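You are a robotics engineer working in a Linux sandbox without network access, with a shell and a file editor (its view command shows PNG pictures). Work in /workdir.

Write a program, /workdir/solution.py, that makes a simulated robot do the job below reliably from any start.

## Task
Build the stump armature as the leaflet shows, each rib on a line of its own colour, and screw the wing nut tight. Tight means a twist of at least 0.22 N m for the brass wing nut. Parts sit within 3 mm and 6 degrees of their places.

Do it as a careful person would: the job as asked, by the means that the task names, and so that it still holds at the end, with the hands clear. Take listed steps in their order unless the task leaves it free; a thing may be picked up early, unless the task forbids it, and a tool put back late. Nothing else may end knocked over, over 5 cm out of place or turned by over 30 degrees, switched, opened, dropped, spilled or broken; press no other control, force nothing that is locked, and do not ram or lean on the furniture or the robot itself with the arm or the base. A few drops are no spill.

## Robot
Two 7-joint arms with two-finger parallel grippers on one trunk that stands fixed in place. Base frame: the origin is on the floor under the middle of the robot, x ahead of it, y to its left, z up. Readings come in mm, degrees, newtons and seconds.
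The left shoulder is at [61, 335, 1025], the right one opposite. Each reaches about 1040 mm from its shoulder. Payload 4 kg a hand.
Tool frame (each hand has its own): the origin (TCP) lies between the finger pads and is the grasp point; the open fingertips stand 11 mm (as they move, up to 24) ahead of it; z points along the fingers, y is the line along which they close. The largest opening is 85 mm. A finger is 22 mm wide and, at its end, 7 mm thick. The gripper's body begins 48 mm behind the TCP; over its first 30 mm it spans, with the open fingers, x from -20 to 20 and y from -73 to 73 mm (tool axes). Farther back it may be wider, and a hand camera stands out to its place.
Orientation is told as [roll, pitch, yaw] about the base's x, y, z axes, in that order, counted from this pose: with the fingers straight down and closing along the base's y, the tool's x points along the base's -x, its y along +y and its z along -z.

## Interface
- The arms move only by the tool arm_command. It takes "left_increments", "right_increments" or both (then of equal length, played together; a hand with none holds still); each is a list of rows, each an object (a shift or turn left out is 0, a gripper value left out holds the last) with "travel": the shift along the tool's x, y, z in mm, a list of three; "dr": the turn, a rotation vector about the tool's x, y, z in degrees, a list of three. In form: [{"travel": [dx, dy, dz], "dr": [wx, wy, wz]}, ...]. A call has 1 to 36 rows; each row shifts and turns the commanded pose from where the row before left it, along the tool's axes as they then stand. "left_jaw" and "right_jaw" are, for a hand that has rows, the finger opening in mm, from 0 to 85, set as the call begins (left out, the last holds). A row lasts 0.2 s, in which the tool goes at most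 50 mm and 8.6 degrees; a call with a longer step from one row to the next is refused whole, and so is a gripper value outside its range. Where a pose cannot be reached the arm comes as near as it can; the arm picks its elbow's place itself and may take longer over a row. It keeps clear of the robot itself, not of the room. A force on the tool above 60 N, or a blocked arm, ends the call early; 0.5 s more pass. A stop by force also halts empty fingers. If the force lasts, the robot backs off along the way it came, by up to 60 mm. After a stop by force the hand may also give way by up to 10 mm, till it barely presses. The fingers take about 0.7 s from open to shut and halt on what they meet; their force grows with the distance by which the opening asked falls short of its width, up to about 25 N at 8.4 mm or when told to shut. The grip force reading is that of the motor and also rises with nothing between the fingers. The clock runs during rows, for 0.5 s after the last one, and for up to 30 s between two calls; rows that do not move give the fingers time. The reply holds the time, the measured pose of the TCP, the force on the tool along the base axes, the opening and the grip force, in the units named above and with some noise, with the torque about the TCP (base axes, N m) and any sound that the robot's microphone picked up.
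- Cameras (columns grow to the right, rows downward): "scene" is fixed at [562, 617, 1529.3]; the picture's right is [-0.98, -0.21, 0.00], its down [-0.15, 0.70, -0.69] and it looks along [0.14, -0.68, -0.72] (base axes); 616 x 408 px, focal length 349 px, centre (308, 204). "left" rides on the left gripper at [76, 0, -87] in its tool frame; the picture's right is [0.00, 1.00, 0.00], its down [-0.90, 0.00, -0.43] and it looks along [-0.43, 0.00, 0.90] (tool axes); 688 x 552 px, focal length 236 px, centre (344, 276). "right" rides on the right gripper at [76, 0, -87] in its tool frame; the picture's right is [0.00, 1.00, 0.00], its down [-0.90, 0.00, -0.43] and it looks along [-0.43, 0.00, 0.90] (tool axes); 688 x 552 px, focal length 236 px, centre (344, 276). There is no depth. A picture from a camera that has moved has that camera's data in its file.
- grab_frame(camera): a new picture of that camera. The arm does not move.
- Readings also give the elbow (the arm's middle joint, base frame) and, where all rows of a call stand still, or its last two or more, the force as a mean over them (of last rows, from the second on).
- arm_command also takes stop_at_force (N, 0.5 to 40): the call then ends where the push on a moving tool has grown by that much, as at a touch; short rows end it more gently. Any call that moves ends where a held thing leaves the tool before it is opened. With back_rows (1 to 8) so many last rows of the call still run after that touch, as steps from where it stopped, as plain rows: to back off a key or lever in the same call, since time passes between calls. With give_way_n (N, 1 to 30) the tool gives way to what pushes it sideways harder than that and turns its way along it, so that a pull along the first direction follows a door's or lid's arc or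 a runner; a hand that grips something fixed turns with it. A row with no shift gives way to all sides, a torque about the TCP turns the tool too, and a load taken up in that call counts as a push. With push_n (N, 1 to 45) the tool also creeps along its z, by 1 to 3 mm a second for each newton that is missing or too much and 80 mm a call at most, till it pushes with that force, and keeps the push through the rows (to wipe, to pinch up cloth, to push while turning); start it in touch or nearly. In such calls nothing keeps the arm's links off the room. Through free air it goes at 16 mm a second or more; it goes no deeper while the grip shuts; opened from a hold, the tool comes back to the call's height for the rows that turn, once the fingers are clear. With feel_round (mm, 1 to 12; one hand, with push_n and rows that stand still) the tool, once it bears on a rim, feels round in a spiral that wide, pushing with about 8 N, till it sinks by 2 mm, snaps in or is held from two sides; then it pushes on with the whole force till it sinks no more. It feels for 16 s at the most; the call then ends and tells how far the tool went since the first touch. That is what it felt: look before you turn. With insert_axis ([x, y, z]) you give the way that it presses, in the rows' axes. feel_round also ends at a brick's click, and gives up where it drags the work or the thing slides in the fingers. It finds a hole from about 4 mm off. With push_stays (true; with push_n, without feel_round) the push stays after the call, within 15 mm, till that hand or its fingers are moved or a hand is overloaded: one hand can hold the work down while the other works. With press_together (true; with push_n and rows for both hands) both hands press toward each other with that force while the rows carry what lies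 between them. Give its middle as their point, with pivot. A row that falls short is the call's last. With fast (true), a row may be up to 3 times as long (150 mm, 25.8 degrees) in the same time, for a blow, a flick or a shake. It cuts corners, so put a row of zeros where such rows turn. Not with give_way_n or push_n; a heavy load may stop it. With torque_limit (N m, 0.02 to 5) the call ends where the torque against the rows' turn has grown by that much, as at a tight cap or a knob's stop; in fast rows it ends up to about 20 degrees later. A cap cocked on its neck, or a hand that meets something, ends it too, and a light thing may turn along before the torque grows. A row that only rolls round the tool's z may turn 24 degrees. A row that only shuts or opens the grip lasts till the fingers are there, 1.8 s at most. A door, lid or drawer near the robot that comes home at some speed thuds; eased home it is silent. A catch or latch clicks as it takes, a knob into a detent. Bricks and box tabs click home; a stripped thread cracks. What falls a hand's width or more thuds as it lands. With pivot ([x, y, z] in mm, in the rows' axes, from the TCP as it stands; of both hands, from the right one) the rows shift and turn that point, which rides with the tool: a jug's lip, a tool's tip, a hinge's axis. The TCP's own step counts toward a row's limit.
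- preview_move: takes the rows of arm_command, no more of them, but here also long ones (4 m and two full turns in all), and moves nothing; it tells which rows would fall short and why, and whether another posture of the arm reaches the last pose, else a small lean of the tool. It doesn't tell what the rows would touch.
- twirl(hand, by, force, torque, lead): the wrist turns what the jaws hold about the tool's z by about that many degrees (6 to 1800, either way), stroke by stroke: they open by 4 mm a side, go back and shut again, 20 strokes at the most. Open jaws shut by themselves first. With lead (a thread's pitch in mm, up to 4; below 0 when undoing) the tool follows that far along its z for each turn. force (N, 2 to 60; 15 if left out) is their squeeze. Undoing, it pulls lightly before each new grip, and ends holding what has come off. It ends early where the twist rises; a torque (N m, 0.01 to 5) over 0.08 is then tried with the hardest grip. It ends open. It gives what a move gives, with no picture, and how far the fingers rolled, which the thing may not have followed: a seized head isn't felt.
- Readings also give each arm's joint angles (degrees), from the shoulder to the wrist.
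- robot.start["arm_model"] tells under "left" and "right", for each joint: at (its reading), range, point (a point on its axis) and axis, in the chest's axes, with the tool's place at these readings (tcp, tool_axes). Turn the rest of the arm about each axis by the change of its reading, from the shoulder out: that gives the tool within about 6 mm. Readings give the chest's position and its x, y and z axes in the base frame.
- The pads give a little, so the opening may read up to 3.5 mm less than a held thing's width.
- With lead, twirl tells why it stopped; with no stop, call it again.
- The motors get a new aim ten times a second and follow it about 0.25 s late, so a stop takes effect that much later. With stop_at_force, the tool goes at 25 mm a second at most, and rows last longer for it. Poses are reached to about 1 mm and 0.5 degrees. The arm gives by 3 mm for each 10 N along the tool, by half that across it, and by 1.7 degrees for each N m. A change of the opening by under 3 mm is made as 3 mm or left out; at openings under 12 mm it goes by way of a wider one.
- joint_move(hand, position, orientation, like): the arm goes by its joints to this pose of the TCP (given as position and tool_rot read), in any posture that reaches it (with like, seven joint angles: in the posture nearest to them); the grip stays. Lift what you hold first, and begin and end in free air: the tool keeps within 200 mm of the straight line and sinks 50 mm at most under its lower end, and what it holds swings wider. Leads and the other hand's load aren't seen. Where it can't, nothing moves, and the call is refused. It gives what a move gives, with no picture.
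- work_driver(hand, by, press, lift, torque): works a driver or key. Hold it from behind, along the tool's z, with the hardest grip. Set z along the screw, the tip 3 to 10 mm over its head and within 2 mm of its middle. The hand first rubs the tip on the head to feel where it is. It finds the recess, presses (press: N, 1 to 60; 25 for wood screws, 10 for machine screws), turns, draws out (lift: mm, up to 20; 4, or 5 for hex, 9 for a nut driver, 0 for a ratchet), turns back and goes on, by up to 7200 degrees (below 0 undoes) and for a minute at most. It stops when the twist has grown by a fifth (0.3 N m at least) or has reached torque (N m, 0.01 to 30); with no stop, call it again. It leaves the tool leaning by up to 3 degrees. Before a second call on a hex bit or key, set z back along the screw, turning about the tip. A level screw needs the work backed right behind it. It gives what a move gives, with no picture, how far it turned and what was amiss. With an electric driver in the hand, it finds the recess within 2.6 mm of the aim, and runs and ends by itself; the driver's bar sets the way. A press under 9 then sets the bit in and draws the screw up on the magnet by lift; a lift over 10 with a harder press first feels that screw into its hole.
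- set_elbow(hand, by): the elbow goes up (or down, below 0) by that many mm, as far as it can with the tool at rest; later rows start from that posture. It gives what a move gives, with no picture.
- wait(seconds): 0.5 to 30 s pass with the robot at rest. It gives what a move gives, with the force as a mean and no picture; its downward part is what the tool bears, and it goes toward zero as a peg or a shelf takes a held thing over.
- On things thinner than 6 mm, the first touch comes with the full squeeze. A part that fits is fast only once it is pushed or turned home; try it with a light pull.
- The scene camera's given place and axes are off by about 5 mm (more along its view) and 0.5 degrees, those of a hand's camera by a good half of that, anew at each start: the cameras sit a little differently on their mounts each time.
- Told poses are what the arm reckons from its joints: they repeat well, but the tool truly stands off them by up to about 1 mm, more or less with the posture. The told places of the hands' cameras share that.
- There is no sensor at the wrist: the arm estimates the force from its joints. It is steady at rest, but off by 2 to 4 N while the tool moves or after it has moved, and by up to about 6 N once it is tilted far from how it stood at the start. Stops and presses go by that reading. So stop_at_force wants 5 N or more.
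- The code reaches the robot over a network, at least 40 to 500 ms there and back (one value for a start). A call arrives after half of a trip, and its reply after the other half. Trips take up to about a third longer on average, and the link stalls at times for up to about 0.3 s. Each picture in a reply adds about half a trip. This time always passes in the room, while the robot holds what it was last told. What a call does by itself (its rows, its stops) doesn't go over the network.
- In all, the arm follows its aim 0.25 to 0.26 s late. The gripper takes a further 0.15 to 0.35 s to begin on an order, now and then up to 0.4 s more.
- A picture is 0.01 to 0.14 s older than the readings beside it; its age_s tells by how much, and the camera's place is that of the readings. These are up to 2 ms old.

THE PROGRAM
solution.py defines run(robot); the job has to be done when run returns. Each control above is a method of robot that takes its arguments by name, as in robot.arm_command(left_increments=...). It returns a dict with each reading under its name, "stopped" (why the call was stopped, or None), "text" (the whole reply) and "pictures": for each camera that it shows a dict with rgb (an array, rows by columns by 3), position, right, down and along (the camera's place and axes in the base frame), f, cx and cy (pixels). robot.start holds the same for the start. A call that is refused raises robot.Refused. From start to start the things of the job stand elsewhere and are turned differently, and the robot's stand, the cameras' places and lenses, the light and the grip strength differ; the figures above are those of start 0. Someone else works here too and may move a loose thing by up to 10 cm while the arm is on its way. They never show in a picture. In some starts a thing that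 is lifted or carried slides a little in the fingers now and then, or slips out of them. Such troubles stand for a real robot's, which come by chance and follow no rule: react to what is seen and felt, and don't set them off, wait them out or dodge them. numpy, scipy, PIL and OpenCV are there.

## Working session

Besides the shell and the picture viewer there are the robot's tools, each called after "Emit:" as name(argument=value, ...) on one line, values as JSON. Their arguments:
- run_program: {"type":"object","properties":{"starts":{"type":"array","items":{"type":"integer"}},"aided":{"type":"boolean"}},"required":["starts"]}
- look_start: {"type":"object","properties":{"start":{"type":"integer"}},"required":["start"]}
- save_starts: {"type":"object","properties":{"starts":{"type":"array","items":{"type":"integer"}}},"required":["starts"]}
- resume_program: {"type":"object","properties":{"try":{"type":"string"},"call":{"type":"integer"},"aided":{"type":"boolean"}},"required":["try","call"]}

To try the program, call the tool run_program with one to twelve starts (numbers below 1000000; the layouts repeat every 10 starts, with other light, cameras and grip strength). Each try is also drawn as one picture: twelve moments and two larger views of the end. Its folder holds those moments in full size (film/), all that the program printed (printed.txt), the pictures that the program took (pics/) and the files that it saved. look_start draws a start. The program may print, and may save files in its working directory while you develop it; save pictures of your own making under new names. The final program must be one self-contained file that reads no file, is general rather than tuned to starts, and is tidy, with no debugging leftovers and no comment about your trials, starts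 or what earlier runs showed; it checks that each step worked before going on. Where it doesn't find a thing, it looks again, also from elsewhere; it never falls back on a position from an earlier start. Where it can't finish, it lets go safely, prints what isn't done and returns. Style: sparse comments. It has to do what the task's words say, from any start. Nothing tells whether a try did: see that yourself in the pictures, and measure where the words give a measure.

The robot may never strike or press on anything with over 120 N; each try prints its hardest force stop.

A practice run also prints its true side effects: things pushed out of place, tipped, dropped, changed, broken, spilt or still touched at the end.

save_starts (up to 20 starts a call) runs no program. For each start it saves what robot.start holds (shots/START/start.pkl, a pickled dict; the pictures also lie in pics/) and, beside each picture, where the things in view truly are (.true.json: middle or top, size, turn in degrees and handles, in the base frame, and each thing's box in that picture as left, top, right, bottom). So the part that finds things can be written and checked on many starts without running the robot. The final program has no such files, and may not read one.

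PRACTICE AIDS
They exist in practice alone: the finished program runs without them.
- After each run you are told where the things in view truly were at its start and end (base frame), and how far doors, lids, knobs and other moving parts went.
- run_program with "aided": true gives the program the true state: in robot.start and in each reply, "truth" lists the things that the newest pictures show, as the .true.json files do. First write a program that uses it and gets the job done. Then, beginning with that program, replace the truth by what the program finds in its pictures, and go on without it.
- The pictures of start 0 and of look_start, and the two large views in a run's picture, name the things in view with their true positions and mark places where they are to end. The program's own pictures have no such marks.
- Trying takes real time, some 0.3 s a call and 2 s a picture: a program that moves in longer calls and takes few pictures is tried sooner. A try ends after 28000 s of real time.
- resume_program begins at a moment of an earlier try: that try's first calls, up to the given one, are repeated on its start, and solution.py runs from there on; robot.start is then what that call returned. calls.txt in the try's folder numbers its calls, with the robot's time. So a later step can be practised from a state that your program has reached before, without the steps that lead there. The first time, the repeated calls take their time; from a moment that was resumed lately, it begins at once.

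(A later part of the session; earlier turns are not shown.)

View /workdir/runs/042_start93/film.png

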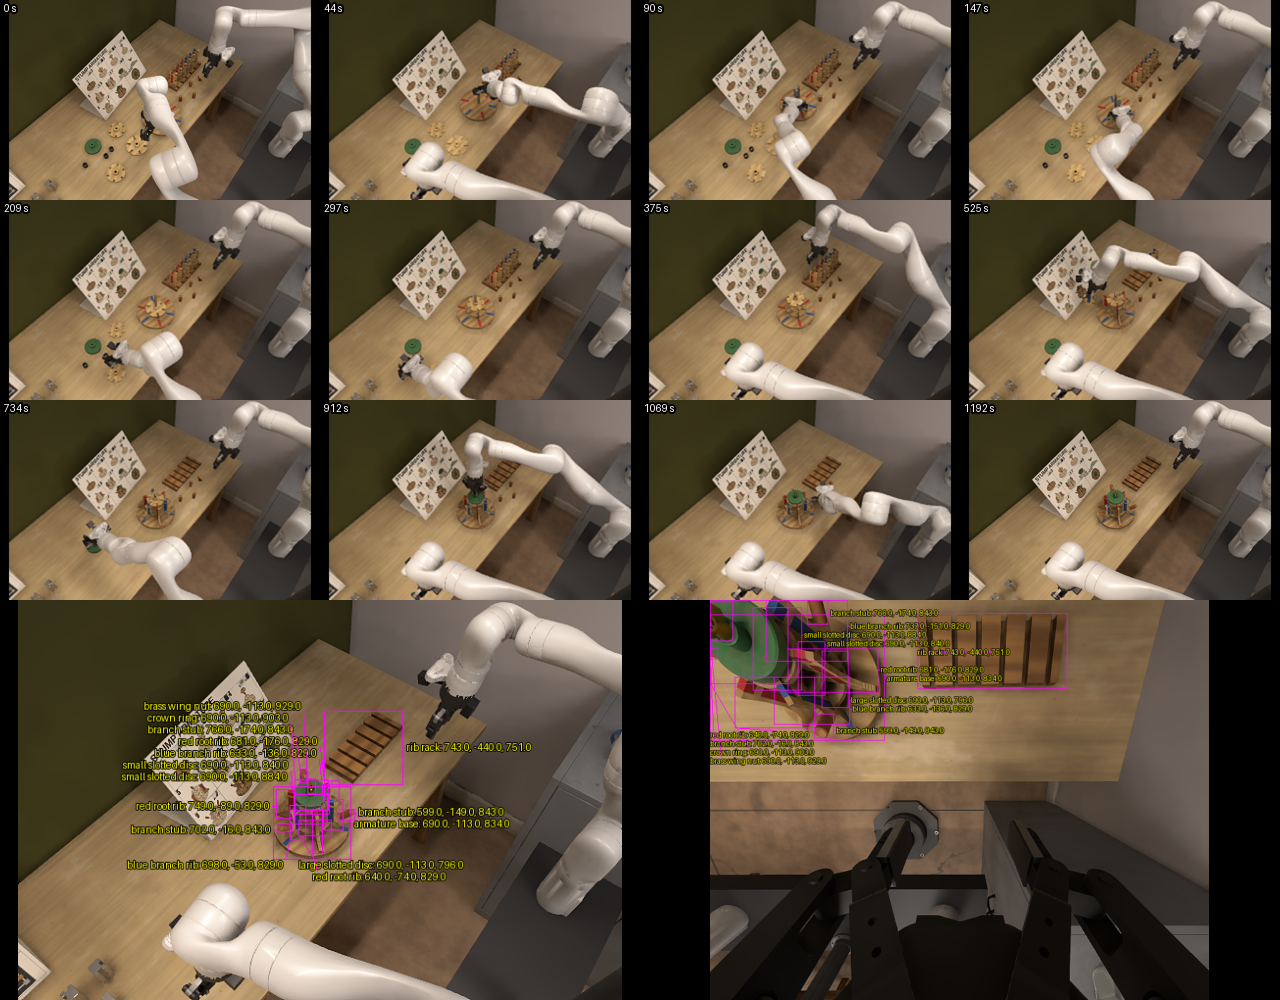

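```bash
cd /workdir && cat src/a_head.py src/b_arm.py src/c_view.py
```

```text
from contextlib import suppress
from copy import copy
from functools import cached_property
from itertools import product

import cv2
import numpy as np
from scipy import ndimage
from scipy.spatial import cKDTree
from scipy.spatial.transform import Rotation as Rot

TABLE = 740.0
RACK = 746.0
DECK = 764.0
TIP = 929.0
UP = np.array([0.0, 0.0, 1.0])
WORKPLACE = np.array([665.0, -112.0, DECK])
FLIP = np.diag([-1.0, 1.0, -1.0])


class Failed(Exception):
    """The job cannot be finished."""


class Again(Failed):
    """A step went wrong and has to be tried anew."""


def rot(axis, deg):
    c, s = np.cos(np.radians(deg)), np.sin(np.radians(deg))
    return np.array({'x': [[1, 0, 0], [0, c, -s], [0, s, c]],
                     'y': [[c, 0, s], [0, 1, 0], [-s, 0, c]],
                     'z': [[c, -s, 0], [s, c, 0], [0, 0, 1]]}[axis], float)


def spin(v):
    return Rot.from_rotvec(v, degrees=True).as_matrix()


def unspin(R):
    return Rot.from_matrix(R).as_rotvec(degrees=True)


def roll_pitch_yaw(R):
    yaw = azimuth(R[:, 0])
    M = rot('z', -yaw) @ R
    return [azimuth([M[1, 1], -M[1, 2]]), azimuth([M[0, 0], -M[2, 0]]), yaw]


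def wrap(a, period=360.0):
    return (a + period / 2) % period - period / 2


def norm(v):
    return float(np.linalg.norm(v))


def unit(v):
    return np.asarray(v, float) / max(norm(v), 1e-9)


def way(az):
    return np.array([np.cos(np.radians(az)), np.sin(np.radians(az)), 0.0])


def azimuth(v):
    return float(np.degrees(np.arctan2(v[1], v[0])))


def at(p, z):
    return np.array([p[0], p[1], z], float)


def grid(xs, ys, zs):
    return np.stack(np.meshgrid(xs, ys, zs), -1).reshape(-1, 3).astype(float)


def pointing(axis):
    """Axes with z along this one and x level."""
    x = unit(np.cross(UP, axis) + [1e-6, 0, 0])
    return np.array([x, np.cross(axis, x), axis]).T


def tool(az, tilt):
    """Tool axes with the camera towards az and the fingers tilted from straight down that way."""
    return rot('z', az) @ rot('y', -tilt) @ np.diag([1.0, -1.0, -1.0])


def tip_reach(opening):
    return float(np.interp(opening, [12, 25, 40, 60, 85], [23.5, 23.2, 21.7, 18.0, 10.5]))

# ---------------------------------------------------------------- arms

class Arm:
    LIMITS = np.array([175, 126, 175, 145, 175, 117, 175.0])
    UPPER, FORE, HAND = 420.8, 314.3, 309.5

    def __init__(self, robot, side):
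        self.robot, self.side = robot, side
        self.sign = 1 if side == 'left' else -1
        self.shoulder = np.array([60.0, 331.0 * self.sign, 1025.0])
        self.mount, self.wood = np.zeros(6), None
        self.held = self.taken = self.lost = None
        self.misses = []
        self.read(robot.start)
        self.aim, self.aim_R = self.p, self.R
        C, M = camera_pose((robot.start['pictures'].get(side) or robot.grab_frame(camera=side)['pictures'][side]))
        self.camera = self.R.T @ (C - self.p), self.R.T @ M

    def read(self, reply):
        s = self.side
        self.reply = reply
        self.p = np.array(reply[s + '_position'], float)
        self.R = Rot.from_euler('xyz', reply[s + '_tool_rot'], degrees=True).as_matrix() @ FLIP
        self.force = np.array(reply[s + '_wrist_force'], float)
        self.twist = reply[s + '_torque'][2]
        self.width = reply[s + '_gripper_width']
        self.joints = np.array(reply[s + '_joint angles'], float)
        self.stopped = reply['stopped']

    def check_hold(self):
        if self.held and (self.width < 1 or 'left the tool' in (self.stopped or '')):
            self.lose(self.held.on(self), 'slipped out')

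    def lose(self, thing, how):
        self.held, self.lost = None, thing
        raise Again(f'the {thing.kind.name} {how}')

    def facing(self, p):
        return azimuth(np.asarray(p) - self.shoulder)

    def bearing(self, az, p):
        """An azimuth at p, unwrapped to the range through which the wrist can turn."""
        middle = self.facing(p) + 10 * self.sign
        return middle + wrap(az - middle)

    def heading(self, p, R):
        return self.bearing(azimuth(R[:, 0] + np.cross(UP, R[:, 1])), p)

    def eased(self, p, R):
        """The pose, leaning towards the shoulder by as much as the reach asks."""
        leans = (spin(a * way(self.facing(p) - 90)) @ R for a in range(0, 45, 3))
        return p, next((Q for Q in leans if norm(p - self.HAND * Q[:, 2] - self.shoulder) < 712), R)

    def raised(self, p, R):
        return self.eased(p + 150 * UP, R)

    def holding(self, thing):
        """The pose of the hand that puts what it holds there."""
        R = thing.R @ self.held.R.T
        return thing.p - R @ self.held.p, R

    def postures(self, p, R):
        """Elbow-up joint angles for a pose, each with a cost that grows near the limits of the arm."""
        wrist = p - self.HAND * R[:, 2]
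        a, b, d = self.UPPER, self.FORE, norm(wrist - self.shoulder)
        if not 250 < d < 728:
            return []
        n = (wrist - self.shoulder) / d
        up = unit(UP - n * n[2])
        along = (a * a - b * b + d * d) / (2 * d)
        found = []
        for swivel in range(-60, 61, 15):
            out = up * np.cos(np.radians(swivel)) + np.cross(n, up) * np.sin(np.radians(swivel))
            u = (n * along + np.sqrt(a * a - along ** 2) * out) / a
            q1, q2 = azimuth(u), np.degrees(np.arccos(u[2]))
            A = rot('z', q1) @ rot('y', q2)
            g = A.T @ (n * d - u * a) / b
            q3, q4 = azimuth(g), np.degrees(np.arccos(g[2]))
            M = (A @ rot('z', q3) @ rot('y', q4)).T @ R @ np.diag([-1.0, -1.0, 1.0])
            q5, q6, q7 = azimuth(M[:, 2]), np.degrees(np.arccos(M[2, 2])), azimuth([-M[2, 0], M[2, 1]])
            for w in ((q5, q6, q7), (wrap(q5 + 180), -q6, wrap(q7 + 180))):
                q = np.array([-q1, q2, q3, q4, *w]) * [self.sign, 1, self.sign, 1, self.sign, 1, self.sign]
                cramp = np.sum(np.maximum(0, 20 - self.LIMITS + abs(q)) ** 2) / 60 + max(0, d - 700) ** 2 / 150
                if self.side == 'right':
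                    cramp += min(30, max(0, 25 - q[5])) ** 2 / 60
                found.append((abs(swivel) / 30 + abs(q[4]) / 90 + cramp, q))
        return found

    def strain(self, p, R):
        return min((cost for cost, _ in self.postures(p, R)), default=1e3)

    def jump(self, p, R, halvings=2):
        """Go by the joints to the best posture for a pose; where that is refused, by way of the pose halfway."""
        postures = sorted(self.postures(p, R), key=lambda c: c[0] + abs(c[1] - self.joints).sum() / 500)
        for _, like in postures[:4]:
            if norm(self.p - p) < 4 and abs(like - self.joints).max() < 35:
                return
            try:
                self.read(self.robot.joint_move(hand=self.side, position=p.tolist(),
                                                orientation=roll_pitch_yaw(R @ FLIP), like=like.tolist()))
            except self.robot.Refused as why:  #DEV
#FIN            except self.robot.Refused:
                log('REFUSED', p, self.joints, like, str(why)[:200])  #DEV
                continue
            self.aim, self.aim_R = (self.p, self.R) if self.stopped else (p, R)
            trace(self, 'jump', p, R)  #DEV
            return self.check_hold()
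        if not (postures and halvings):
            return self.go((p, R))
        poses = self.between(self.aim, self.aim_R, p, R, 40, 8)
        halfway, Q = poses[len(poses) // 2]
        self.jump(*self.eased(at(halfway, max(halfway[2], 1000)), Q), halvings - 1)
        self.jump(p, R, halvings - 1)

    def turn_to(self, p, R):
        """How far the wrist has to turn about the upright to get to a pose, the turn of the whole arm aside."""
        return self.heading(p, R) - self.facing(p) - self.heading(self.aim, self.aim_R) + self.facing(self.aim)

    def between(self, p0, R0, p1, R1, step, turn):
        """Poses along a straight line; the wrist turns the way that keeps its last joint in range."""
        az0, az1 = self.heading(p0, R0), self.heading(p1, R1)
        off = az0 - self.facing(p0)
        if p0 is self.aim and abs(off) > 140 and off * self.sign * self.joints[6] > 0:
            az0 -= 360 * np.sign(off)
        d_az = wrap(az1 - az0) if abs(wrap(az1 - az0)) < 25 else az1 - az0
        rest0 = rot('z', -az0) @ R0
        lean = unspin(rot('z', -az1) @ R1 @ rest0.T)
        n = int(max(1, np.ceil(norm(p1 - p0) / step), np.ceil((abs(d_az) + norm(lean)) / turn)))
        return [(p0 + (p1 - p0) * k, rot('z', az0 + d_az * k) @ spin(lean * k) @ rest0)
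                for k in np.arange(1, n + 1) / n]

    def play(self, poses, jaw=None, **options):
        for i in range(0, len(poses), 36):
            rows = []
            for p, R in poses[i:i + 36]:
                rows.append({'travel': (self.aim_R.T @ (p - self.aim)).tolist(),
                             'dr': unspin(self.aim_R.T @ R).tolist()})
                self.aim, self.aim_R = p, R
            call = {self.side + '_increments': rows, **options}
            if jaw is not None and i == 0:
                call[self.side + '_jaw'] = float(jaw)
            self.read(self.robot.arm_command(**call))
            if self.stopped or options.keys() & {'push_n', 'give_way_n'}:
                self.aim, self.aim_R = self.p, self.R
                break
        trace(self, 'play', *poses[-1], options)  #DEV
        self.check_hold()
        if self.stopped and not options:
            raise Again('the arm met something on its way')
        return not self.stopped

    def go(self, *stops, jaw=None, step=40.0, turn=8.0, **options):
        """Move through stops, each a position or a (position, axes) pair; False if a touch asked for ended it."""
        poses, p0, R0 = [], self.aim, self.aim_R
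        for stop in stops:
            p1, R1 = stop if isinstance(stop, tuple) else (stop, R0)
            p1 = np.array(p1, float)
            poses += self.between(p0, R0, p1, R1, step, turn)
            p0, R0 = p1, R1
        done = self.play(poses, jaw, **options)
        if done and not options and norm(self.p - self.aim) < 12:
            trust = 0.5 if norm(self.p - self.aim) < 1.5 else 0.85
            self.aim = self.aim + trust * (self.p - self.aim)
            self.aim_R = spin(trust * unspin(self.R @ self.aim_R.T)) @ self.aim_R
        return done

    def travel(self, p, R, over=990.0, jaw=None):
        """Up to the height over, across, and down; a wide turn is made by the joints, lest the elbow swing out."""
        if abs(self.turn_to(p, R)) > 70:
            self.go(self.eased(at(self.aim, 1050), self.aim_R))
            self.jump(*self.eased(at(p, 1050), R))
        stops = [self.eased(at(self.aim, over), self.aim_R)] * int(self.aim[2] < over - 5)
        stops += [self.eased(at(p, over), R)] * int(p[2] < over - 5)
        return self.go(*stops * (norm(at(p - self.aim, 0)) > 25), (p, R), jaw=jaw)

    def probe(self, p, force, fine=12.0):
        """Go straight towards p, slowly at the end, and stop at a touch; True if there was one."""
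        R, near = self.aim_R, p + min(fine, norm(self.aim - p)) * unit(self.aim - p)
        poses = self.between(self.aim, R, near, R, 40, 8) + self.between(near, R, p, R, 2.5, 8)
        return not self.play(poses, stop_at_force=force)

    def feel(self, axis, push, wide):
        """Feel round for a hole along an axis, and push into it."""
        self.play([(self.aim, self.aim_R)] * 3, push_n=push, feel_round=wide, insert_axis=(self.R.T @ axis).tolist())

    def roll(self, by, step, jaw=None, sink=0.0, rest=0, **options):
        """Turn about the fingers' line, once they have had the time to reach a new opening."""
        shares = [0] * 4 * (jaw is not None) + [*np.linspace(0, 1, int(np.ceil(abs(by) / step)) + 1)[1:]] + [1] * rest
        return self.play([(self.aim - k * sink * UP, self.aim_R @ rot('z', k * by)) for k in shares], jaw, **options)

    def settle(self, p, R, within=0.6):
        for _ in range(3):
            if norm(self.p - p) < within and norm(unspin(self.R @ R.T)) < 0.6:
                break
            self.go((p, R))

    def raise_elbow(self):
        with suppress(self.robot.Refused):
            self.read(self.robot.set_elbow(hand=self.side, by=250))
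        self.aim, self.aim_R = self.p, self.R

    def grip(self, opening):
        if opening:
            self.held = None
        self.play([(self.aim, self.aim_R)], opening)

    def look(self):
        pic = self.robot.grab_frame(camera=self.side)['pictures'][self.side]
        C, M = camera_pose(pic)
        self.R = spin(unspin(M @ self.camera[1].T))
        self.p = C - self.R @ self.camera[0]
        view = View(pic, self)
        keep(view, self)  #DEV
        return view


def hand_boxes(opening):
    tip, y = tip_reach(opening), opening / 2
    return np.array([(-11, 11, y, y + 7, tip - 9, tip), (-11, 11, y, y + 11, tip - 36, tip - 9),
                     (-20, 20, y - 6, y + 13, -80, tip - 37), (-14, 14, y, y + 33, -80, tip - 43),
                     (-14, 14, 0, 66, -100, -58), (-14, 14, 0, y / 2 + 49, -58, -42),
                     (-38, 38, 0, 45, -130, -72), (-52, 86, 0, 20, -126, -82), (-46, 46, 0, 46, -330, -126)])


def clearance(p, R, opening, points):
    """The least distance of the hand at a pose from the points."""
    boxes, q = hand_boxes(opening), (points - p) @ R
    q[:, 1] = abs(q[:, 1])
    outside = np.maximum(0, np.maximum(boxes[:, None, ::2] - q, q - boxes[:, None, 1::2]))
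    return float(np.sqrt((outside ** 2).sum(2).min(initial=1e4)))


def headroom(p, R, opening):
    """The heights of the fingertips and of the rest of the hand over the table."""
    ends = hand_boxes(opening).reshape(-1, 3, 2) * np.array([R[2, 0], -abs(R[2, 1]), R[2, 2]])[:, None]
    heights = p[2] - TABLE + ends.min(2).sum(1)
    return heights[:2].min(), heights[2:].min()

# ---------------------------------------------------------------- pictures

def lookup(image, uv, outside=0.0):
    flat = np.asarray(uv, np.float32).reshape(-1, 2)
    n = len(flat)
    grid = np.pad(flat, ((0, -n % 512 or 512), (0, 0))).reshape(-1, 512, 2)
    found = cv2.remap(image, grid, None, cv2.INTER_LINEAR, borderValue=(outside,) * 3)
    return found.reshape(-1, *image.shape[2:])[:n].reshape(np.shape(uv)[:-1] + image.shape[2:])


def camera_pose(pic):
    return np.array(pic['position'], float), np.array([pic[k] for k in ('right', 'down', 'along')], float).T


class View:
    """A picture of a hand camera; colours are taken relative to the table's."""

    def __init__(self, pic, arm):
        self.p, self.R, self.width = arm.p, arm.R, arm.width
        self.f, self.mid = pic['f'], np.array([pic['cx'], pic['cy']]) - 0.5
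        self.told = camera_pose(pic)
        self.remount(arm.mount)
        rgb = cv2.GaussianBlur(np.asarray(pic['rgb'], np.float32), (0, 0), 0.7)
        self.free = self.past_hand(rgb.shape[:2])
        if arm.wood is None:
            uv = self.project(np.mgrid[540:820:8, -500:400:8, TABLE:TABLE + 1].reshape(3, -1).T)
            arm.wood = np.median(lookup(rgb, uv)[lookup(self.free, uv) > 0.9], axis=0)
        rgb = rgb / arm.wood
        self.rgb = rgb / np.percentile(rgb[::4, ::4, 1][self.free[::4, ::4] > 0], 70).astype(np.float32)
        r, g, b = np.log(cv2.GaussianBlur(self.rgb, (0, 0), 0.6) + 0.06).transpose(2, 0, 1)
        self.warm, self.cool, self.light = r - g, b - g, g

    @cached_property
    def steep(self):
        """How much of an edge lies at or next to each pixel, for eight ways across it."""
        level = cv2.blur(self.rgb.mean(2), (7, 7)) + 0.4
        gx, gy = (cv2.Sobel(self.rgb, cv2.CV_32F, *d, scale=1 / 8) for d in ((1, 0), (0, 1)))
        xx, xy, yy = ((a * b).sum(2) for a, b in ((gx, gx), (gx, gy), (gy, gy)))
        strength = np.sqrt(xx + yy) / level
        strength = np.clip((strength - 0.02) / 0.06, 0, 1) ** 0.7 * np.minimum(1, strength / cv2.dilate(strength + 1e-6, np.ones((5, 5)))) ** 2
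        angle = np.arctan2(2 * xy, xx - yy)
        return np.array([cv2.dilate(strength * np.maximum(0, np.cos(angle - k * np.pi / 4)), np.ones((2, 2)))
                         for k in range(8)])

    @cached_property
    def tints(self):
        warm, cool = self.warm, self.cool
        dim = cv2.morphologyEx(self.light, cv2.MORPH_CLOSE, np.ones((61, 61))) - self.light
        brass = (-cool - 0.25 - np.maximum(warm - 0.05, 0)) / 0.1
        signs = {'red': (warm - 0.3) / 0.15,
                 'blue': np.minimum(cool - 0.3, -warm * 1.5 - 0.1) / 0.15,
                 'green': np.minimum(-warm - 0.25, 0.5 - cool) / 0.15,
                 'grey': np.minimum((dim - 0.3) / 0.3, (0.25 - abs(warm)) / 0.1),
                 'brown': np.minimum(np.minimum(warm - 0.06, 0.5 - warm) / 0.06, 1.5 - brass),
                 'brass': brass,
                 'pale': np.minimum(0.2 - abs(warm), 0.25 - abs(cool)) / 0.08}
        return {name: np.clip(sign, 0, 1) for name, sign in signs.items()}

    def past(self, clouds):
        """The same view with each of these clouds of points, and what lies behind it, blanked out."""
        view = copy(self)
        view.free = self.free.copy()
        for cloud in clouds:
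            uv = np.clip(self.project(cloud), -2000, 2000)
            cv2.fillConvexPoly(view.free, cv2.convexHull(np.round(uv).astype(np.int32)), 0)
        view.free = cv2.erode(view.free, np.ones((5, 5)))
        return view

    def remount(self, mount):
        self.C = self.told[0] + self.R @ mount[:3]
        self.M = spin(self.R @ mount[3:]) @ self.told[1]

    def project(self, P):
        q = (np.asarray(P, float) - self.C) @ self.M
        return self.mid + self.f * q[..., :2] / np.maximum(q[..., 2:], 1e-3)

    def past_hand(self, shape):
        free = np.ones(shape, np.float32)
        free[int(self.mid[1] + 0.8 * self.f):] = free[:2] = free[:, :2] = free[:, -2:] = 0
        tip, y = tip_reach(self.width), self.width / 2
        parts = [[(38, 0, -75), (38, 45, -75), (18, 0, -48), (18, 30, -48), (-30, 0, -48), (-30, 45, -75)],
                 [(x, y + dy, tip + dz) for x in (-12, 12) for dy, dz in ((-1, 1), (9, 1), (-1, -40), (17, -40))],
                 [(x, v, z) for x in (-20, 20) for v, z in ((y, tip - 42), (y + 26, tip - 46), (8, -80), (70, -80))]]
        for side in (1, -1):
            for part in parts:
                uv = self.project(self.p + np.array(part) * [1, side, 1] @ self.R.T)
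                cv2.fillConvexPoly(free, cv2.convexHull(np.round(uv).astype(np.int32)), 0)
        return free

    def sees(self, P):
        return lookup(self.free, self.project(P)) > 0.9

    def tinted(self, kind, p, R):
        """The share of a thing's marks that fall on its tint."""
        return float(lookup(self.tints[kind.tint], self.project(p + kind.marks @ R.T)).mean())
```

```bash
cd /workdir && cat src/d_shape.py src/e_find.py
```

```text
# ---------------------------------------------------------------- shapes and their fit to pictures

def ring(radius, sides=36, start=0.0):
    return np.array([radius * way(start + a)[:2] for a in np.arange(sides) * 360 / sides])


def prism(outline, low, high, origin=(0, 0, 0), axes=np.eye(3), hole=False, taper=0.0):
    return np.array(outline, float), low, high, np.array(origin, float), np.array(axes, float), hole, taper


class Shape:
    """A union of prisms (outlines run counterclockwise; a prism of no height is paint)."""

    def __init__(self, *prisms, pitch=2.5):
        rows = []
        for outline, low, high, origin, axes, hole, taper in prisms:
            corners = np.pad(outline, ((0, 0), (0, 1)))
            sides, rises = np.roll(corners, -1, 0) - corners, max(high - low, 1e-6) * UP - taper * corners
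            normals = np.array([unit(n) for n in np.cross(sides, rises)]) * (-1 if hole else 1)
            local = []
            for i, (corner, side, rise, normal) in enumerate(zip(corners, sides, rises, normals)):
                for z, size, face in ((high, 1 - taper, UP), (low, 1, -UP))[:1 + (high > low)]:
                    for k in self.spread(norm(side), pitch):
                        local.append([size * (corner + k * side) + z * UP, unit(side), face,
                                      normal if high > low else face, 0])
                if high > low and not hole:
                    for k in self.spread(high - low, pitch):
                        local.append([corner + low * UP + k * rise, unit(rise), normal, normals[i - 1],
                                      normal @ normals[i - 1] > 0.9])
            rows += [np.concatenate([origin + axes @ r[0], *(axes @ v for v in r[1:4]), r[4:]]) for r in local]
        self.points, self.tangents, self.n1, self.n2, smooth = np.split(np.array(rows), [3, 6, 9, 12], 1)
        self.smooth = smooth[:, 0] > 0
        self.middle = (self.points.min(0) + self.points.max(0)) / 2
        self.corner = np.floor(self.points.min(0)) - 2
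        cells = self.corner + np.moveaxis(np.indices((self.points.max(0) + 4 - self.corner).astype(int)), 0, -1)
        solid = np.zeros(cells.shape[:3], bool)
        for outline, low, high, origin, axes, hole, taper in prisms:
            q = (cells - origin) @ axes
            q[..., :2] /= 1 - taper * np.clip((q[..., 2:] - low) / max(high - low, 1), 0, 1)
            stencil = cv2.fillPoly(np.zeros((1200, 1200), np.uint8), [np.round(outline * 4 + 600).astype(np.int32)], 1)
            i = np.clip(np.round(q[..., :2] * 4 + 600).astype(int), 0, 1199)
            within = (stencil[i[..., 1], i[..., 0]] > 0) & (q[..., 2] >= low) & (q[..., 2] <= high) & (high > low)
            solid = solid & ~within if hole else solid | within
        self.solid = ndimage.binary_erosion(solid)
        self.body = np.random.default_rng(0).permutation(cells[self.solid])[:200]

    @staticmethod
    def spread(length, pitch):
        n = max(1, round(length / pitch))
        return (np.arange(n) + 0.5) / n

    def contains(self, P):
        i = np.clip(np.round(P - self.corner).astype(int), 0, np.array(self.solid.shape) - 1)
        return self.solid[tuple(np.moveaxis(i, -1, 0))]

    def covers(self, P, eye):
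        """Whether the shape lies between the points and the eye, all in its own frame."""
        d = (eye - P) / np.linalg.norm(eye - P, axis=1, keepdims=True)
        return self.contains(P[:, None] + d[:, None] * np.geomspace(1.5, 130, 36)[:, None]).any(1)

    def edges(self, view, p, R, masked=True):
        eye = (view.C - p) @ R
        a, b = (np.sum((eye - self.points) * n, 1) > 0 for n in (self.n1, self.n2))
        shown = np.flatnonzero(np.where(self.smooth, a ^ b, a | b))
        if masked:
            shown = shown[view.sees(p + self.points[shown] @ R.T)]
        shown = shown[~self.covers(self.points[shown], eye)]
        return self.points[shown], self.tangents[shown]


def across(view, P, T):
    """Where edge points lie in the picture, and the way across each edge there."""
    uv = view.project(P)
    t = view.project(P + 0.5 * T) - uv
    return uv, t[:, ::-1] * [1, -1] / (np.linalg.norm(t, axis=1, keepdims=True) + 1e-9)


def matches(view, P, T, reach):
    """The best edge within reach (pixels) of each point: its place, its normal and the trust in it."""
    uv, n = across(view, P, T)
    s = np.arange(-reach - 1, reach + 1.1, 0.5)
    line = uv[:, None] + n[:, None] * s[:, None]
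    profile = sum(lookup(view.rgb, line + k * n[:, None, ::-1] * [1, -1]) for k in (-1, 0, 1)) / 3
    steep = np.linalg.norm(profile[:, 2:] - profile[:, :-2], axis=2) / (profile.mean((1, 2))[:, None] + 0.4)
    a, b, c, s = steep[:, :-2], steep[:, 1:-1], steep[:, 2:], s[2:-2]
    worth = np.minimum(b, 0.1 + 0.3 * b) * ((b >= a) & (b > c)) * np.exp(-0.7 * (s / reach) ** 2)
    k = worth.argmax(1)
    a, b, c, worth = (v[np.arange(len(k)), k] for v in (a, b, c, worth))
    offset = s[k] + 0.25 * (a - c) / np.minimum(a - 2 * b + c, -1e-6) * (worth > 0)
    return uv + n * offset[:, None], n, np.clip((b - 0.02) / 0.04, 0, 1) * (worth > 0)


def pad_edges():
    inner, outer, corner, heel, face, tip = 44.05, 49.1, 7.7, -26.35, 42.7, 11.15
    ends = np.array([[(11, inner, heel), (11, inner, corner)], [(11, outer, 0), (11, outer, corner)],
                     [(11, inner, corner), (11, outer, corner)], [(11, inner, heel), (11, outer, heel)],
                     [(-11, face, -17), (-11, face, corner)], [(-11, face, tip), (11, face, tip)]])
    ends = np.concatenate([ends, ends * [1, -1, 1]])
    return np.array([(a + k * (b - a), unit(b - a)) for a, b in ends for k in np.linspace(0.2, 0.8, 8)]).swapaxes(0, 1)


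def fit(shape, views, p, R, slack, reaches=(5, 3, 2, 2), frame=np.eye(3), arm=None, pads=False):
    """Move a pose onto the edges in the views; slack bounds its shifts and turns along the frame's axes.

    With an arm, the mount of its camera is found as well. Returns the pose and the share of edges met.
    """
    slack = np.concatenate([slack, [6, 6, 10, 0.6, 0.6, 0.6] if arm else np.zeros(6)])
    axes = np.flatnonzero(slack)
    x = np.concatenate([np.zeros(6), arm.mount if arm else np.zeros(6)])

    def pose(x):
        for view in views if arm else ():
            view.remount(x[6:])
        return p + frame @ x[:3], spin(frame @ x[3:6]) @ R

    def misses(x):
        q, Q = pose(x)
        return np.concatenate([np.sum((v.project(P if fixed else q + P @ Q.T) - uv) * n, 1)
                               for v, fixed, P, uv, n, _ in found])

    for reach in reaches:
        q, Q = pose(x)
        seen = [(v, *shape.edges(v, q, Q)) for v in views]
        found = [(v, False, P, *matches(v, q + P @ Q.T, T @ Q.T, reach)) for v, P, T in seen if len(P) > 4]
        if not found:
            return p, R, 0.0
        for v in views if pads else ():
            P, T = pad_edges() @ v.R.T
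            found.append((v, True, v.p + P, *matches(v, v.p + P, T, reach)))
        trust = np.concatenate([f[-1] for f in found])
        e = misses(x)
        J = np.array([(misses(x + 0.05 * np.eye(12)[i]) - e) / 0.05 for i in axes]).T.reshape(len(e), -1)
        step, prior = np.zeros(len(axes)), 16 / slack[axes] ** 2
        for scale in (0.6 * reach, 0.4 * reach, 0.25 * reach, 0.25 * reach):
            w = trust / (1 + ((e + J @ step) / scale) ** 2)
            step = -np.linalg.solve(J.T @ (J * w[:, None]) + np.diag(prior), J.T @ (w * e) + prior * x[axes])
        x[axes] += step
    if arm:
        arm.mount = x[6:]
    return *pose(x), float(np.mean(trust * (abs(misses(x)) < 1.2)))


def scan(view, shape, poses, area, tints, keep=6):
    """The likeliest places in an area (x0, x1, y0, y1) for a shape in any of the poses (height, axes).

    Each of the tints is a map of a colour, with the points of the shape that bear that colour.
    """
    size = np.array(view.free.shape[::-1]) - 1
    tints = [(tint * view.free, P[::len(P) // 24 + 1]) for tint, P in tints]

    def pixels(places, P):
        uv = view.project(places[:, None] + P)
        return tuple(np.clip(np.round(uv), 0, size).astype(int).transpose(2, 0, 1)[::-1])

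    hits = []
    xs, ys = (np.linspace(a, b, int(np.ceil((b - a) / 70)) + 1) for a, b in (area[:2], area[2:]))
    for (x0, x1), (y0, y1), (z, R) in product(zip(xs, xs[1:]), zip(ys, ys[1:]), poses):
        middle = np.array([(x0 + x1) / 2, (y0 + y1) / 2, z])
        depth = (middle + R @ shape.middle - view.C) @ view.M[:, 2]
        v, u = pixels(grid((x0, x1), (y0, y1), [z]), tints[0][1] @ R.T)
        if depth < 60 or tints[0][0][v.min():v.max(), u.min():u.max()].sum() < 10:
            continue
        cell = 2.0 * max(depth, 100) / view.f
        places = grid(np.arange(x0, x1, cell), np.arange(y0, y1, cell), [z])
        colour = np.ones(len(places))
        for tint, P in tints:
            where = pixels(places, P @ R.T)
            colour *= tint[where].sum(1) / np.maximum(view.free[where].sum(1), 0.5 * len(P))
        places, colour = places[colour > 0.25], colour[colour > 0.25]
        if not len(places):
            continue
        P, T = shape.edges(view, places.mean(0), R, masked=False)
        some = np.random.default_rng(0).permutation(len(P))[:90]
        n = across(view, places.mean(0) + P[some] @ R.T, T[some] @ R.T)[1]
        where = pixels(places, P[some] @ R.T)
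        steep = view.steep[(np.round(np.arctan2(n[:, 1], n[:, 0]) * 8 / np.pi).astype(int) % 8, *where)]
        score = colour * (steep * view.free[where]).sum(1) / np.maximum(view.free[where].sum(1), 0.7 * len(some))
        for _ in range(2):
            k = score.argmax()
            hits.append((score[k], places[k], R))
            score = score * (np.linalg.norm(places - places[k], axis=1) > 14)
    best = []
    for score, p, R in sorted(hits, key=lambda hit: -hit[0]):
        if len(best) < keep and all(norm(p + R @ shape.middle - q - Q @ shape.middle) > 14 for _, q, Q in best):
            best.append((score, p, R))
    return best


def slotted(radius):
    mouth = np.sqrt(radius ** 2 - 49)
    side = [(34, 4.9), (mouth - 3.5, 4.9), (mouth, 7)]
    gap = np.degrees(np.arcsin(7 / radius))
    tooth = [(x, -y) for x, y in side[::-1]] + side + [radius * way(a)[:2] for a in np.linspace(gap, 60 - gap, 9)[1:-1]]
    outline = np.concatenate([np.array(tooth) @ rot('z', a)[:2, :2].T for a in range(0, 360, 60)])
    return Shape(prism(outline, 0, 8.5), prism(ring(13.5), 8.5, 24), prism(ring(7.2, 6, 30), 0, 24, hole=True))


def box(x0, x1, y0, y1):
    return [(x0, y0), (x1, y0), (x1, y1), (x0, y1)]


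def rib(outer, *extras):
    """The origin is the foot of the inner edge; x runs outward."""
    notch = [(0, 11.7), (2.3, 9.7), (10, 9.7), (10, -0.7), (2.3, -0.7), (0, -2.7)]
    outline = [(0, 0), *outer, (45, 104), (48, 122), (11, 122), (11, 131), (0, 131)]
    outline += [(u, h + level) for level in (108, 64, 20) for u, h in notch]
    paint = [prism(box(-8, 8, low, high), 4.5, 4.5, (30, 0, 0), rot('z', a) @ ON_EDGE)
             for a in (0, 180) for low, high in ((30, 100), (110, 122))]
    return Shape(prism(outline, -4.5, 4.5, axes=ON_EDGE), prism(box(22, 38, -4.5, 4.5), 122, 122), *paint, *extras)


ON_EDGE = rot('x', 90)
PIN_FOOT, PIN_AXES = np.array([58, 0, 61.3]), rot('y', 40)
RED = rib([(78, 0), (78, 10), (60, 22), (50, 38), (45, 58)])
BLUE = rib([(56, 0), (55.5, 8), (45, 22), (45, 30), (66, 54.6), (50, 68), (45, 76)],
           prism(ring(2.5, 16), 0, 19.6, PIN_FOOT, PIN_AXES))
WING = [(8.5, 1), (21, 9), (21.5, 17), (17, 22.5), (12, 20), (7, 10)]
NUT = Shape(prism(ring(9.3, 24), 0, 10, taper=0.21), prism(ring(4, 16), 0, 10, hole=True),
            *(prism(WING, -1.8, 1.8, axes=rot('z', a) @ ON_EDGE) for a in (0, 180)), pitch=1.5)
LINES = Shape(*(prism(box(58.2, 104.85, -6.35, 6.35), 0, 0, axes=rot('z', a)) for a in range(0, 360, 60)))
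ROD = Shape(prism(ring(6.9, 6, 30), 0, 145), prism(ring(3, 16), 145, 164))
LARGE, SMALL = slotted(56), slotted(46)
SPACER = Shape(prism(ring(12), 0, 20), prism(ring(7.65, 24), 0, 20, hole=True))
CAP = Shape(prism(ring(42.9, 48), 0, 12.5), prism(ring(13.4), 12.5, 28.5), prism(ring(3.9, 12), 0, 28.5, hole=True))
STUB = Shape(prism(ring(9.4, 24), 0, 45))
FLAT = np.array([15, 15, 0, 0, 0, 15.0])


# ---------------------------------------------------------------- finding things

class Kind:
    """A sort of part.

    span: its width in the grip; period: the turn after which it looks the same; floor: the height on it that the
    fingers stay above; paint: the points that bear its tint; marks: those of them seen from above; halo: points
    beside it without that tint; rests: the ways it can lie; holds: where it can be gripped to be stood up.
    """

    def __init__(self, name, count, shape, tint, span, period=None, floor=0.0, paint=None, marks=None, halo=None,
                 sure=1.15, rests=(), holds=()):
        self.name, self.count, self.shape, self.tint = name, count, shape, tint
        self.span, self.period, self.floor = span, period, floor
        self.paint = shape.body if paint is None else paint
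        self.marks = self.paint if marks is None else marks
        self.halo, self.sure, self.rests, self.holds = halo, sure, rests, holds


class Thing:
    def __init__(self, kind, p, R):
        self.kind, self.p, self.R = kind, p, R
        self.stray = False

    @property
    def yaw(self):
        return azimuth(self.R[:, 0])

    @property
    def middle(self):
        return self.p + self.R @ self.kind.shape.middle

    @property
    def cloud(self):
        return self.p + np.concatenate([self.kind.shape.points[::3], self.kind.shape.body]) @ self.R.T

    @property
    def paint(self):
        return self.p + self.kind.paint @ self.R.T

    @property
    def lean(self):
        return float(np.degrees(np.arccos(np.clip(self.R[2, 2], -1, 1))))

    def turned(self, R):
        """The same thing with other axes about the same middle."""
        return Thing(self.kind, self.middle - R @ self.kind.shape.middle, R)

    def on(self, carrier):
        """This thing, given in the frame of something that carries it, in the robot's frame."""
        return Thing(self.kind, carrier.p + carrier.R @ self.p, carrier.R @ self.R)

    def within(self, carrier):
        return Thing(self.kind, carrier.R.T @ (self.p - carrier.p), carrier.R.T @ self.R)


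class Group:
    """Things that make one body, to be fitted like a shape; those not shown only hide the others."""

    def __init__(self, things, shown=None):
        self.things, self.shown = things, [things[i] for i in shown] if shown else things

    def edges(self, view, p, R):
        eye, points, tangents = (view.C - p) @ R, [], []
        for thing in self.shown:
            P, T = thing.kind.shape.edges(view, p + R @ thing.p, R @ thing.R)
            points.append(thing.p + P @ thing.R.T)
            tangents.append(T @ thing.R.T)
        P, T = np.concatenate(points), np.concatenate(tangents)
        for thing in self.things:
            shown = ~thing.kind.shape.covers((P - thing.p) @ thing.R, (eye - thing.p) @ thing.R)
            P, T = P[shown], T[shown]
        return P, T


def around(p, reach):
    return p[0] - reach, p[0] + reach, p[1] - reach, p[1] + reach


def refine(view, kind, p, R, slack, frame=np.eye(3), reaches=(4, 3, 2, 2)):
    """The best fit near a pose, begun from several turns of the thing about its own axis."""
    turns = {60: range(-30, 30, 10), 180: (-20, -10, 0, 10, 20), 360: (-4, 0, 4)}.get(kind.period, [0])
    axis = kind.shape.middle * [1, 1, 0]
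    fits = [fit(kind.shape, [view], p + R @ (axis - rot('z', a) @ axis), R @ rot('z', a), slack, reaches, frame)
            for a in turns]
    return max(fits, key=lambda f: f[2])


def spot(view, kind, area, z, yaws=None):
    """The things of a kind that stand in an area, the surest first."""
    poses = [(z, rot('z', a)) for a in yaws or range(0, kind.period or 1, 10)]
    tints = [(view.tints[kind.tint], kind.marks)]
    if kind.halo is not None:
        tints.append((1 - view.tints[kind.tint], kind.halo))
    found = []
    for score, p, R in scan(view, kind.shape, poses, area, tints):
        if score > 0.15:
            p, R, met = refine(view, kind, p, R, [15, 15, 0, 0, 0, 15 if kind.period else 0])
            log('spot', kind.name, p, azimuth(R[:, 0]), score, met)  #DEV
            if score + met > kind.sure:
                found.append((score + met, Thing(kind, p, R)))
    return [thing for _, thing in sorted(found, key=lambda f: -f[0])]


def colour(views, kind, P, R, blur=0.0):
    """The share of each set of painted points that falls on its tint; a rib counts by the face that it shows."""
    hit = seen = total = 0
    for view in views:
        weight, uv, shade = 1.0, view.project(P), view.tints[kind.tint] * view.free
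        if kind in RIBS:
            eye = view.C - P.mean(-2)
            facing = np.sum(eye * R[..., 1], -1) / np.linalg.norm(eye, axis=-1)
            weight = 0.03 + np.minimum(abs(facing), 0.4)
            uv = view.project(P + 4.5 * (np.sign(facing)[..., None] * R[..., 1])[..., None, :])
        hit += weight * lookup(cv2.GaussianBlur(shade, (0, 0), blur) if blur else shade, uv).mean(-1)
        seen += weight * lookup(view.free, uv).mean(-1)
        total += weight
    return hit / np.maximum(seen, 0.6 * np.maximum(total, 0.8))


def glimpse(views, kind, area):
    """Rough poses, the likeliest first, of things of a kind that stand or lie in an area."""
    turns = [rot('z', a) for a in range(0, kind.period or 1, 10)]
    turns += [rot('z', a) @ rest for rest in kind.rests for a in range(0, 360, 10)]
    poses = [(TABLE + z - (kind.shape.points @ R.T)[:, 2].min(), R) for R in turns for z in (0, 22)]
    hits = [hit for v in views for hit in scan(v, kind.shape, poses, area, [(v.tints[kind.tint], kind.paint)], 3)]
    best = []
    for score, p, R in sorted(hits, key=lambda hit: -hit[0]):
        thing = Thing(kind, p, R)
        if score > 0.1 and all(norm(thing.middle - other.middle) > 25 for other in best):
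            log('glimpse', kind.name, thing.middle, thing.lean, score)  #DEV
            best.append(thing)
    return best[:4]


def pin_down(views, rough, obstacles):
    """How sure the best pose near a rough one is, and that pose; it may neither float nor pierce anything."""
    kind, random, tree = rough.kind, np.random.default_rng(0), cKDTree(obstacles)
    paint, centre = random.permutation(kind.paint)[:40], kind.paint.mean(0)
    R, c, score = Rot.random(900, random_state=0).as_matrix(), np.tile(rough.paint.mean(0), (900, 1)), np.zeros(900)
    for step in np.geomspace(14, 1, 50):
        Q, d = spin(random.normal(0, step, c.shape)) @ R, c + random.normal(0, step * 0.7, c.shape)
        P = d[:, None] + (paint - centre) @ Q.transpose(0, 2, 1)
        new = colour(views, kind, P, Q, 1.5) * (P[..., 2].min(1) > TABLE - 2)
        better = new > score
        R[better], c[better], score[better] = Q[better], d[better], new[better]
    ranked, seeds = np.argsort(-score)[:400], []
    for i in ranked:
        if len(seeds) < 20 and all(R[i][:, 2] @ Q[:, 2] < 0.95 for _, Q in seeds):
            seeds.append((c[i], R[i]))
    if (kind.period or 0) > 60:
        seeds = [(p, Q @ rot('x', flip) @ rot('z', roll)) for p, Q in seeds[:720 // kind.period]
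                 for flip in (0, 180) for roll in range(0, kind.period, 30)] + seeds
    seeds += [(rough.paint.mean(0) + z * UP, spin(tilt * way(a)) @ rough.R)
              for tilt, z in ((0, 0), (12, 4), (24, 10)) for a in range(0, 360, 60 if tilt else 360)]

    def fitted(c, R, reaches):
        body = Group([Thing(kind, -centre, np.eye(3))])
        c, R, met = fit(body, views, c, R, [20, 20, 20, 25, 25, 25 * bool(kind.period)], reaches, R)
        thing = Thing(kind, c - R @ centre, R)
        height, gaps = thing.cloud[:, 2].min() - TABLE, tree.query(thing.cloud)[0]
        amiss = 0.05 * max(0, -2 - height) + 0.02 * max(0, min(height, gaps.min()) - 7) + np.mean(gaps < 3)
        return met + 0.5 * colour(views, kind, thing.paint, R) - amiss, c, R

    fits = sorted((fitted(c, R, (7, 4, 3)) for c, R in seeds), key=lambda f: -f[0])
    sure, c, R = max((fitted(c, R, (4, 3, 2, 2)) for _, c, R in fits[:8]), key=lambda f: f[0])
    return sure, tidied(Thing(kind, c - R @ centre, R))


def bore_shows(view, stub):
    """Whether the dark bore of a stub is seen in what was taken to be its top."""
    rim, middle = (lookup(view.light, view.project(stub.p + np.pad(P, ((0, 0), (0, 1)), constant_values=45) @ stub.R.T))
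                   for P in (ring(5.8, 12), np.concatenate([ring(r, 12) for r in (0, 1.5, 3)])))
    log('bore', np.median(rim) - middle.min())  #DEV
    return np.median(rim) - middle.min() > 0.35


def tidied(thing):
    """The same pose, quite upright if the thing stands on something; where both ends look alike, the upper is the top."""
    kind, R = thing.kind, thing.R
    if kind in (SPACERS, STUBS) and thing.lean > 90:
        R = R @ FLIP
    thing = thing.turned(R if kind.period else pointing(R[:, 2]))
    z = min((TABLE, RACK, DECK) if kind in RIBS else (TABLE, DECK), key=lambda z: abs(z - thing.p[2]))
    if thing.lean < (2 if kind in RIBS else 6) and abs(thing.p[2] - z) < 3:
        return Thing(kind, at(thing.p, z), rot('z', thing.yaw))
    return thing


def nearby(view, thing):
    """A thing that lies any way, moved to where a close view shows it; None if it isn't there."""
    centred = Thing(thing.kind, -thing.kind.shape.middle, np.eye(3))
    middle, _, met = fit(Group([centred]), [view], thing.middle, thing.R, [2, 2, 0.5, 1, 1, 2], (4, 3, 2))
    log('close', middle - thing.middle, met)  #DEV
    show(view, [(thing.kind.shape, thing.p + middle - thing.middle, thing.R)], 'close %.2f' % met)  #DEV
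    return Thing(thing.kind, thing.p + middle - thing.middle, thing.R) if met > 0.4 else None


def spot_rack(view, kinds, area):
    """The ribs in their rack, where all are turned alike."""
    def row(yaw):
        return [(kind, *hit) for kind in kinds
                for hit in scan(view, kind.shape, [(RACK, rot('z', yaw))], area, [(view.tints[kind.tint], BAND)], 3)]

    rows = sorted(map(row, range(0, 360, 10)), key=lambda hits: -sum(hit[1] for hit in hits))[:6]
    rows = [[(kind, score, *fit(kind.shape, [view], p, R, FLAT)) for kind, score, p, R in hits] for hits in rows]
    best = max(rows, key=lambda hits: sum(max(0, hit[1] + hit[4] - 0.8) for hit in hits))
    log('rack', *[(np.round(h[2]).tolist(), round(h[1] + h[4], 2)) for h in best])  #DEV
    return [Thing(kind, p, R) for kind, score, p, R, met in best if score + met > 0.95]


def spot_base(view):
    marks = [np.array([r * way(a) for a in range(first, 360, 120) for r in (66, 76, 86, 96)]) for first in (0, 60)]
    tints = [(view.tints[name], P) for name, P in zip(('red', 'blue'), marks)]
    for _, p, R in scan(view, LINES, [(DECK, rot('z', a)) for a in range(0, 120, 5)], (530, 840, -280, 70), tints, 1):
        p, R, met = fit(LINES, [view], p, R, [30, 30, 8, 0, 0, 30], (6, 4, 3, 2))
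        if met > 0.6:
            return p, R


def girth(heights, span):
    return [(z * UP, way(a), span) for z in heights for a in range(0, 180, 30)]


BAND = grid(range(25, 36, 2), [0], range(113, 122, 3))
STRIPE = grid(range(24, 37, 4), [0], [*range(32, 99, 6), 112, 116, 120])
RIB_HOLDS = [((22.5, 0, z), way(0), 45) for z in (85, 90, 96)]
RIB_HOLDS += [((x, 0, z), way(90), 9) for x, z in ((30, 108), (16, 92), (34, 85), (16, 48), (34, 45), (16, 12))]
SLANTS = [((22.5, 0, z), rot('y', a) @ way(0), 64) for z in (80, 100) for a in (35, -35)]
SPACERS = Kind('spacer', 3, SPACER, 'grey', 24, rests=[ON_EDGE], holds=girth([12, 17], 24))
LARGE_DISC = Kind('large disc', 1, LARGE, 'pale', 25, 60, floor=8.5)
SMALL_DISC = Kind('small disc', 2, SMALL, 'pale', 25, 60, floor=8.5)
CROWN = Kind('cap', 1, CAP, 'green', 27, floor=14)
RIBS = RED_RIB, BLUE_RIB = [Kind(f'{tint} rib', 3, shape, tint, 9, 360, paint=STRIPE, marks=BAND,
                                 rests=[ON_EDGE, ON_EDGE.T, *(rot('y', a) for a in edges)], holds=RIB_HOLDS)
                            for tint, shape, edges in (('red', RED, (-90, 105)), ('blue', BLUE, (-90, 79, 117)))]
WING_NUT = Kind('wing nut', 1, NUT, 'brass', 41.5, 180, sure=0.9, rests=[rot('x', 101), ON_EDGE],
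                holds=[(13 * UP, way(0), 41.5), (5 * UP, way(90), 17.5), (10 * UP, UP, 20)]
                + [(13 * UP, way(a), 40) for a in (-20, 20)])
STUBS = Kind('stub', 3, STUB, 'brown', 18.5, halo=np.pad(ring(19, 12), ((0, 0), (0, 1))), rests=[ON_EDGE],
             holds=girth([22, 32], 18.5))
BASE, POST = Kind('base', 1, LINES, None, 0), Kind('rod', 1, ROD, 'grey', 0)
STRIPES = [grid((58, 105), (-6, 6), [0]) @ rot('z', a).T for a in range(0, 360, 60)]
SLOT = grid(range(-14, 96, 6), range(-24, 25, 6), [19])
SHELF = grid(range(490, 900, 20), [485], range(750, 855, 20))
WALL = grid(range(300, 1000, 35), [-780], range(750, 1250, 35))
CABINET = grid(range(120, 281, 40), range(-770, -489, 40), range(760, 961, 40))
LEAFLET = [890, 0, TABLE] + grid([0], range(-420, 60, 20), range(0, 400, 20)) @ rot('y', 17).T
PAINTED = grid((20, 40), (-6, 6), (28, 124))
BOARD = np.array([r * way(a) for r in range(48, 109, 6) for a in range(0, 360, 3)])
```

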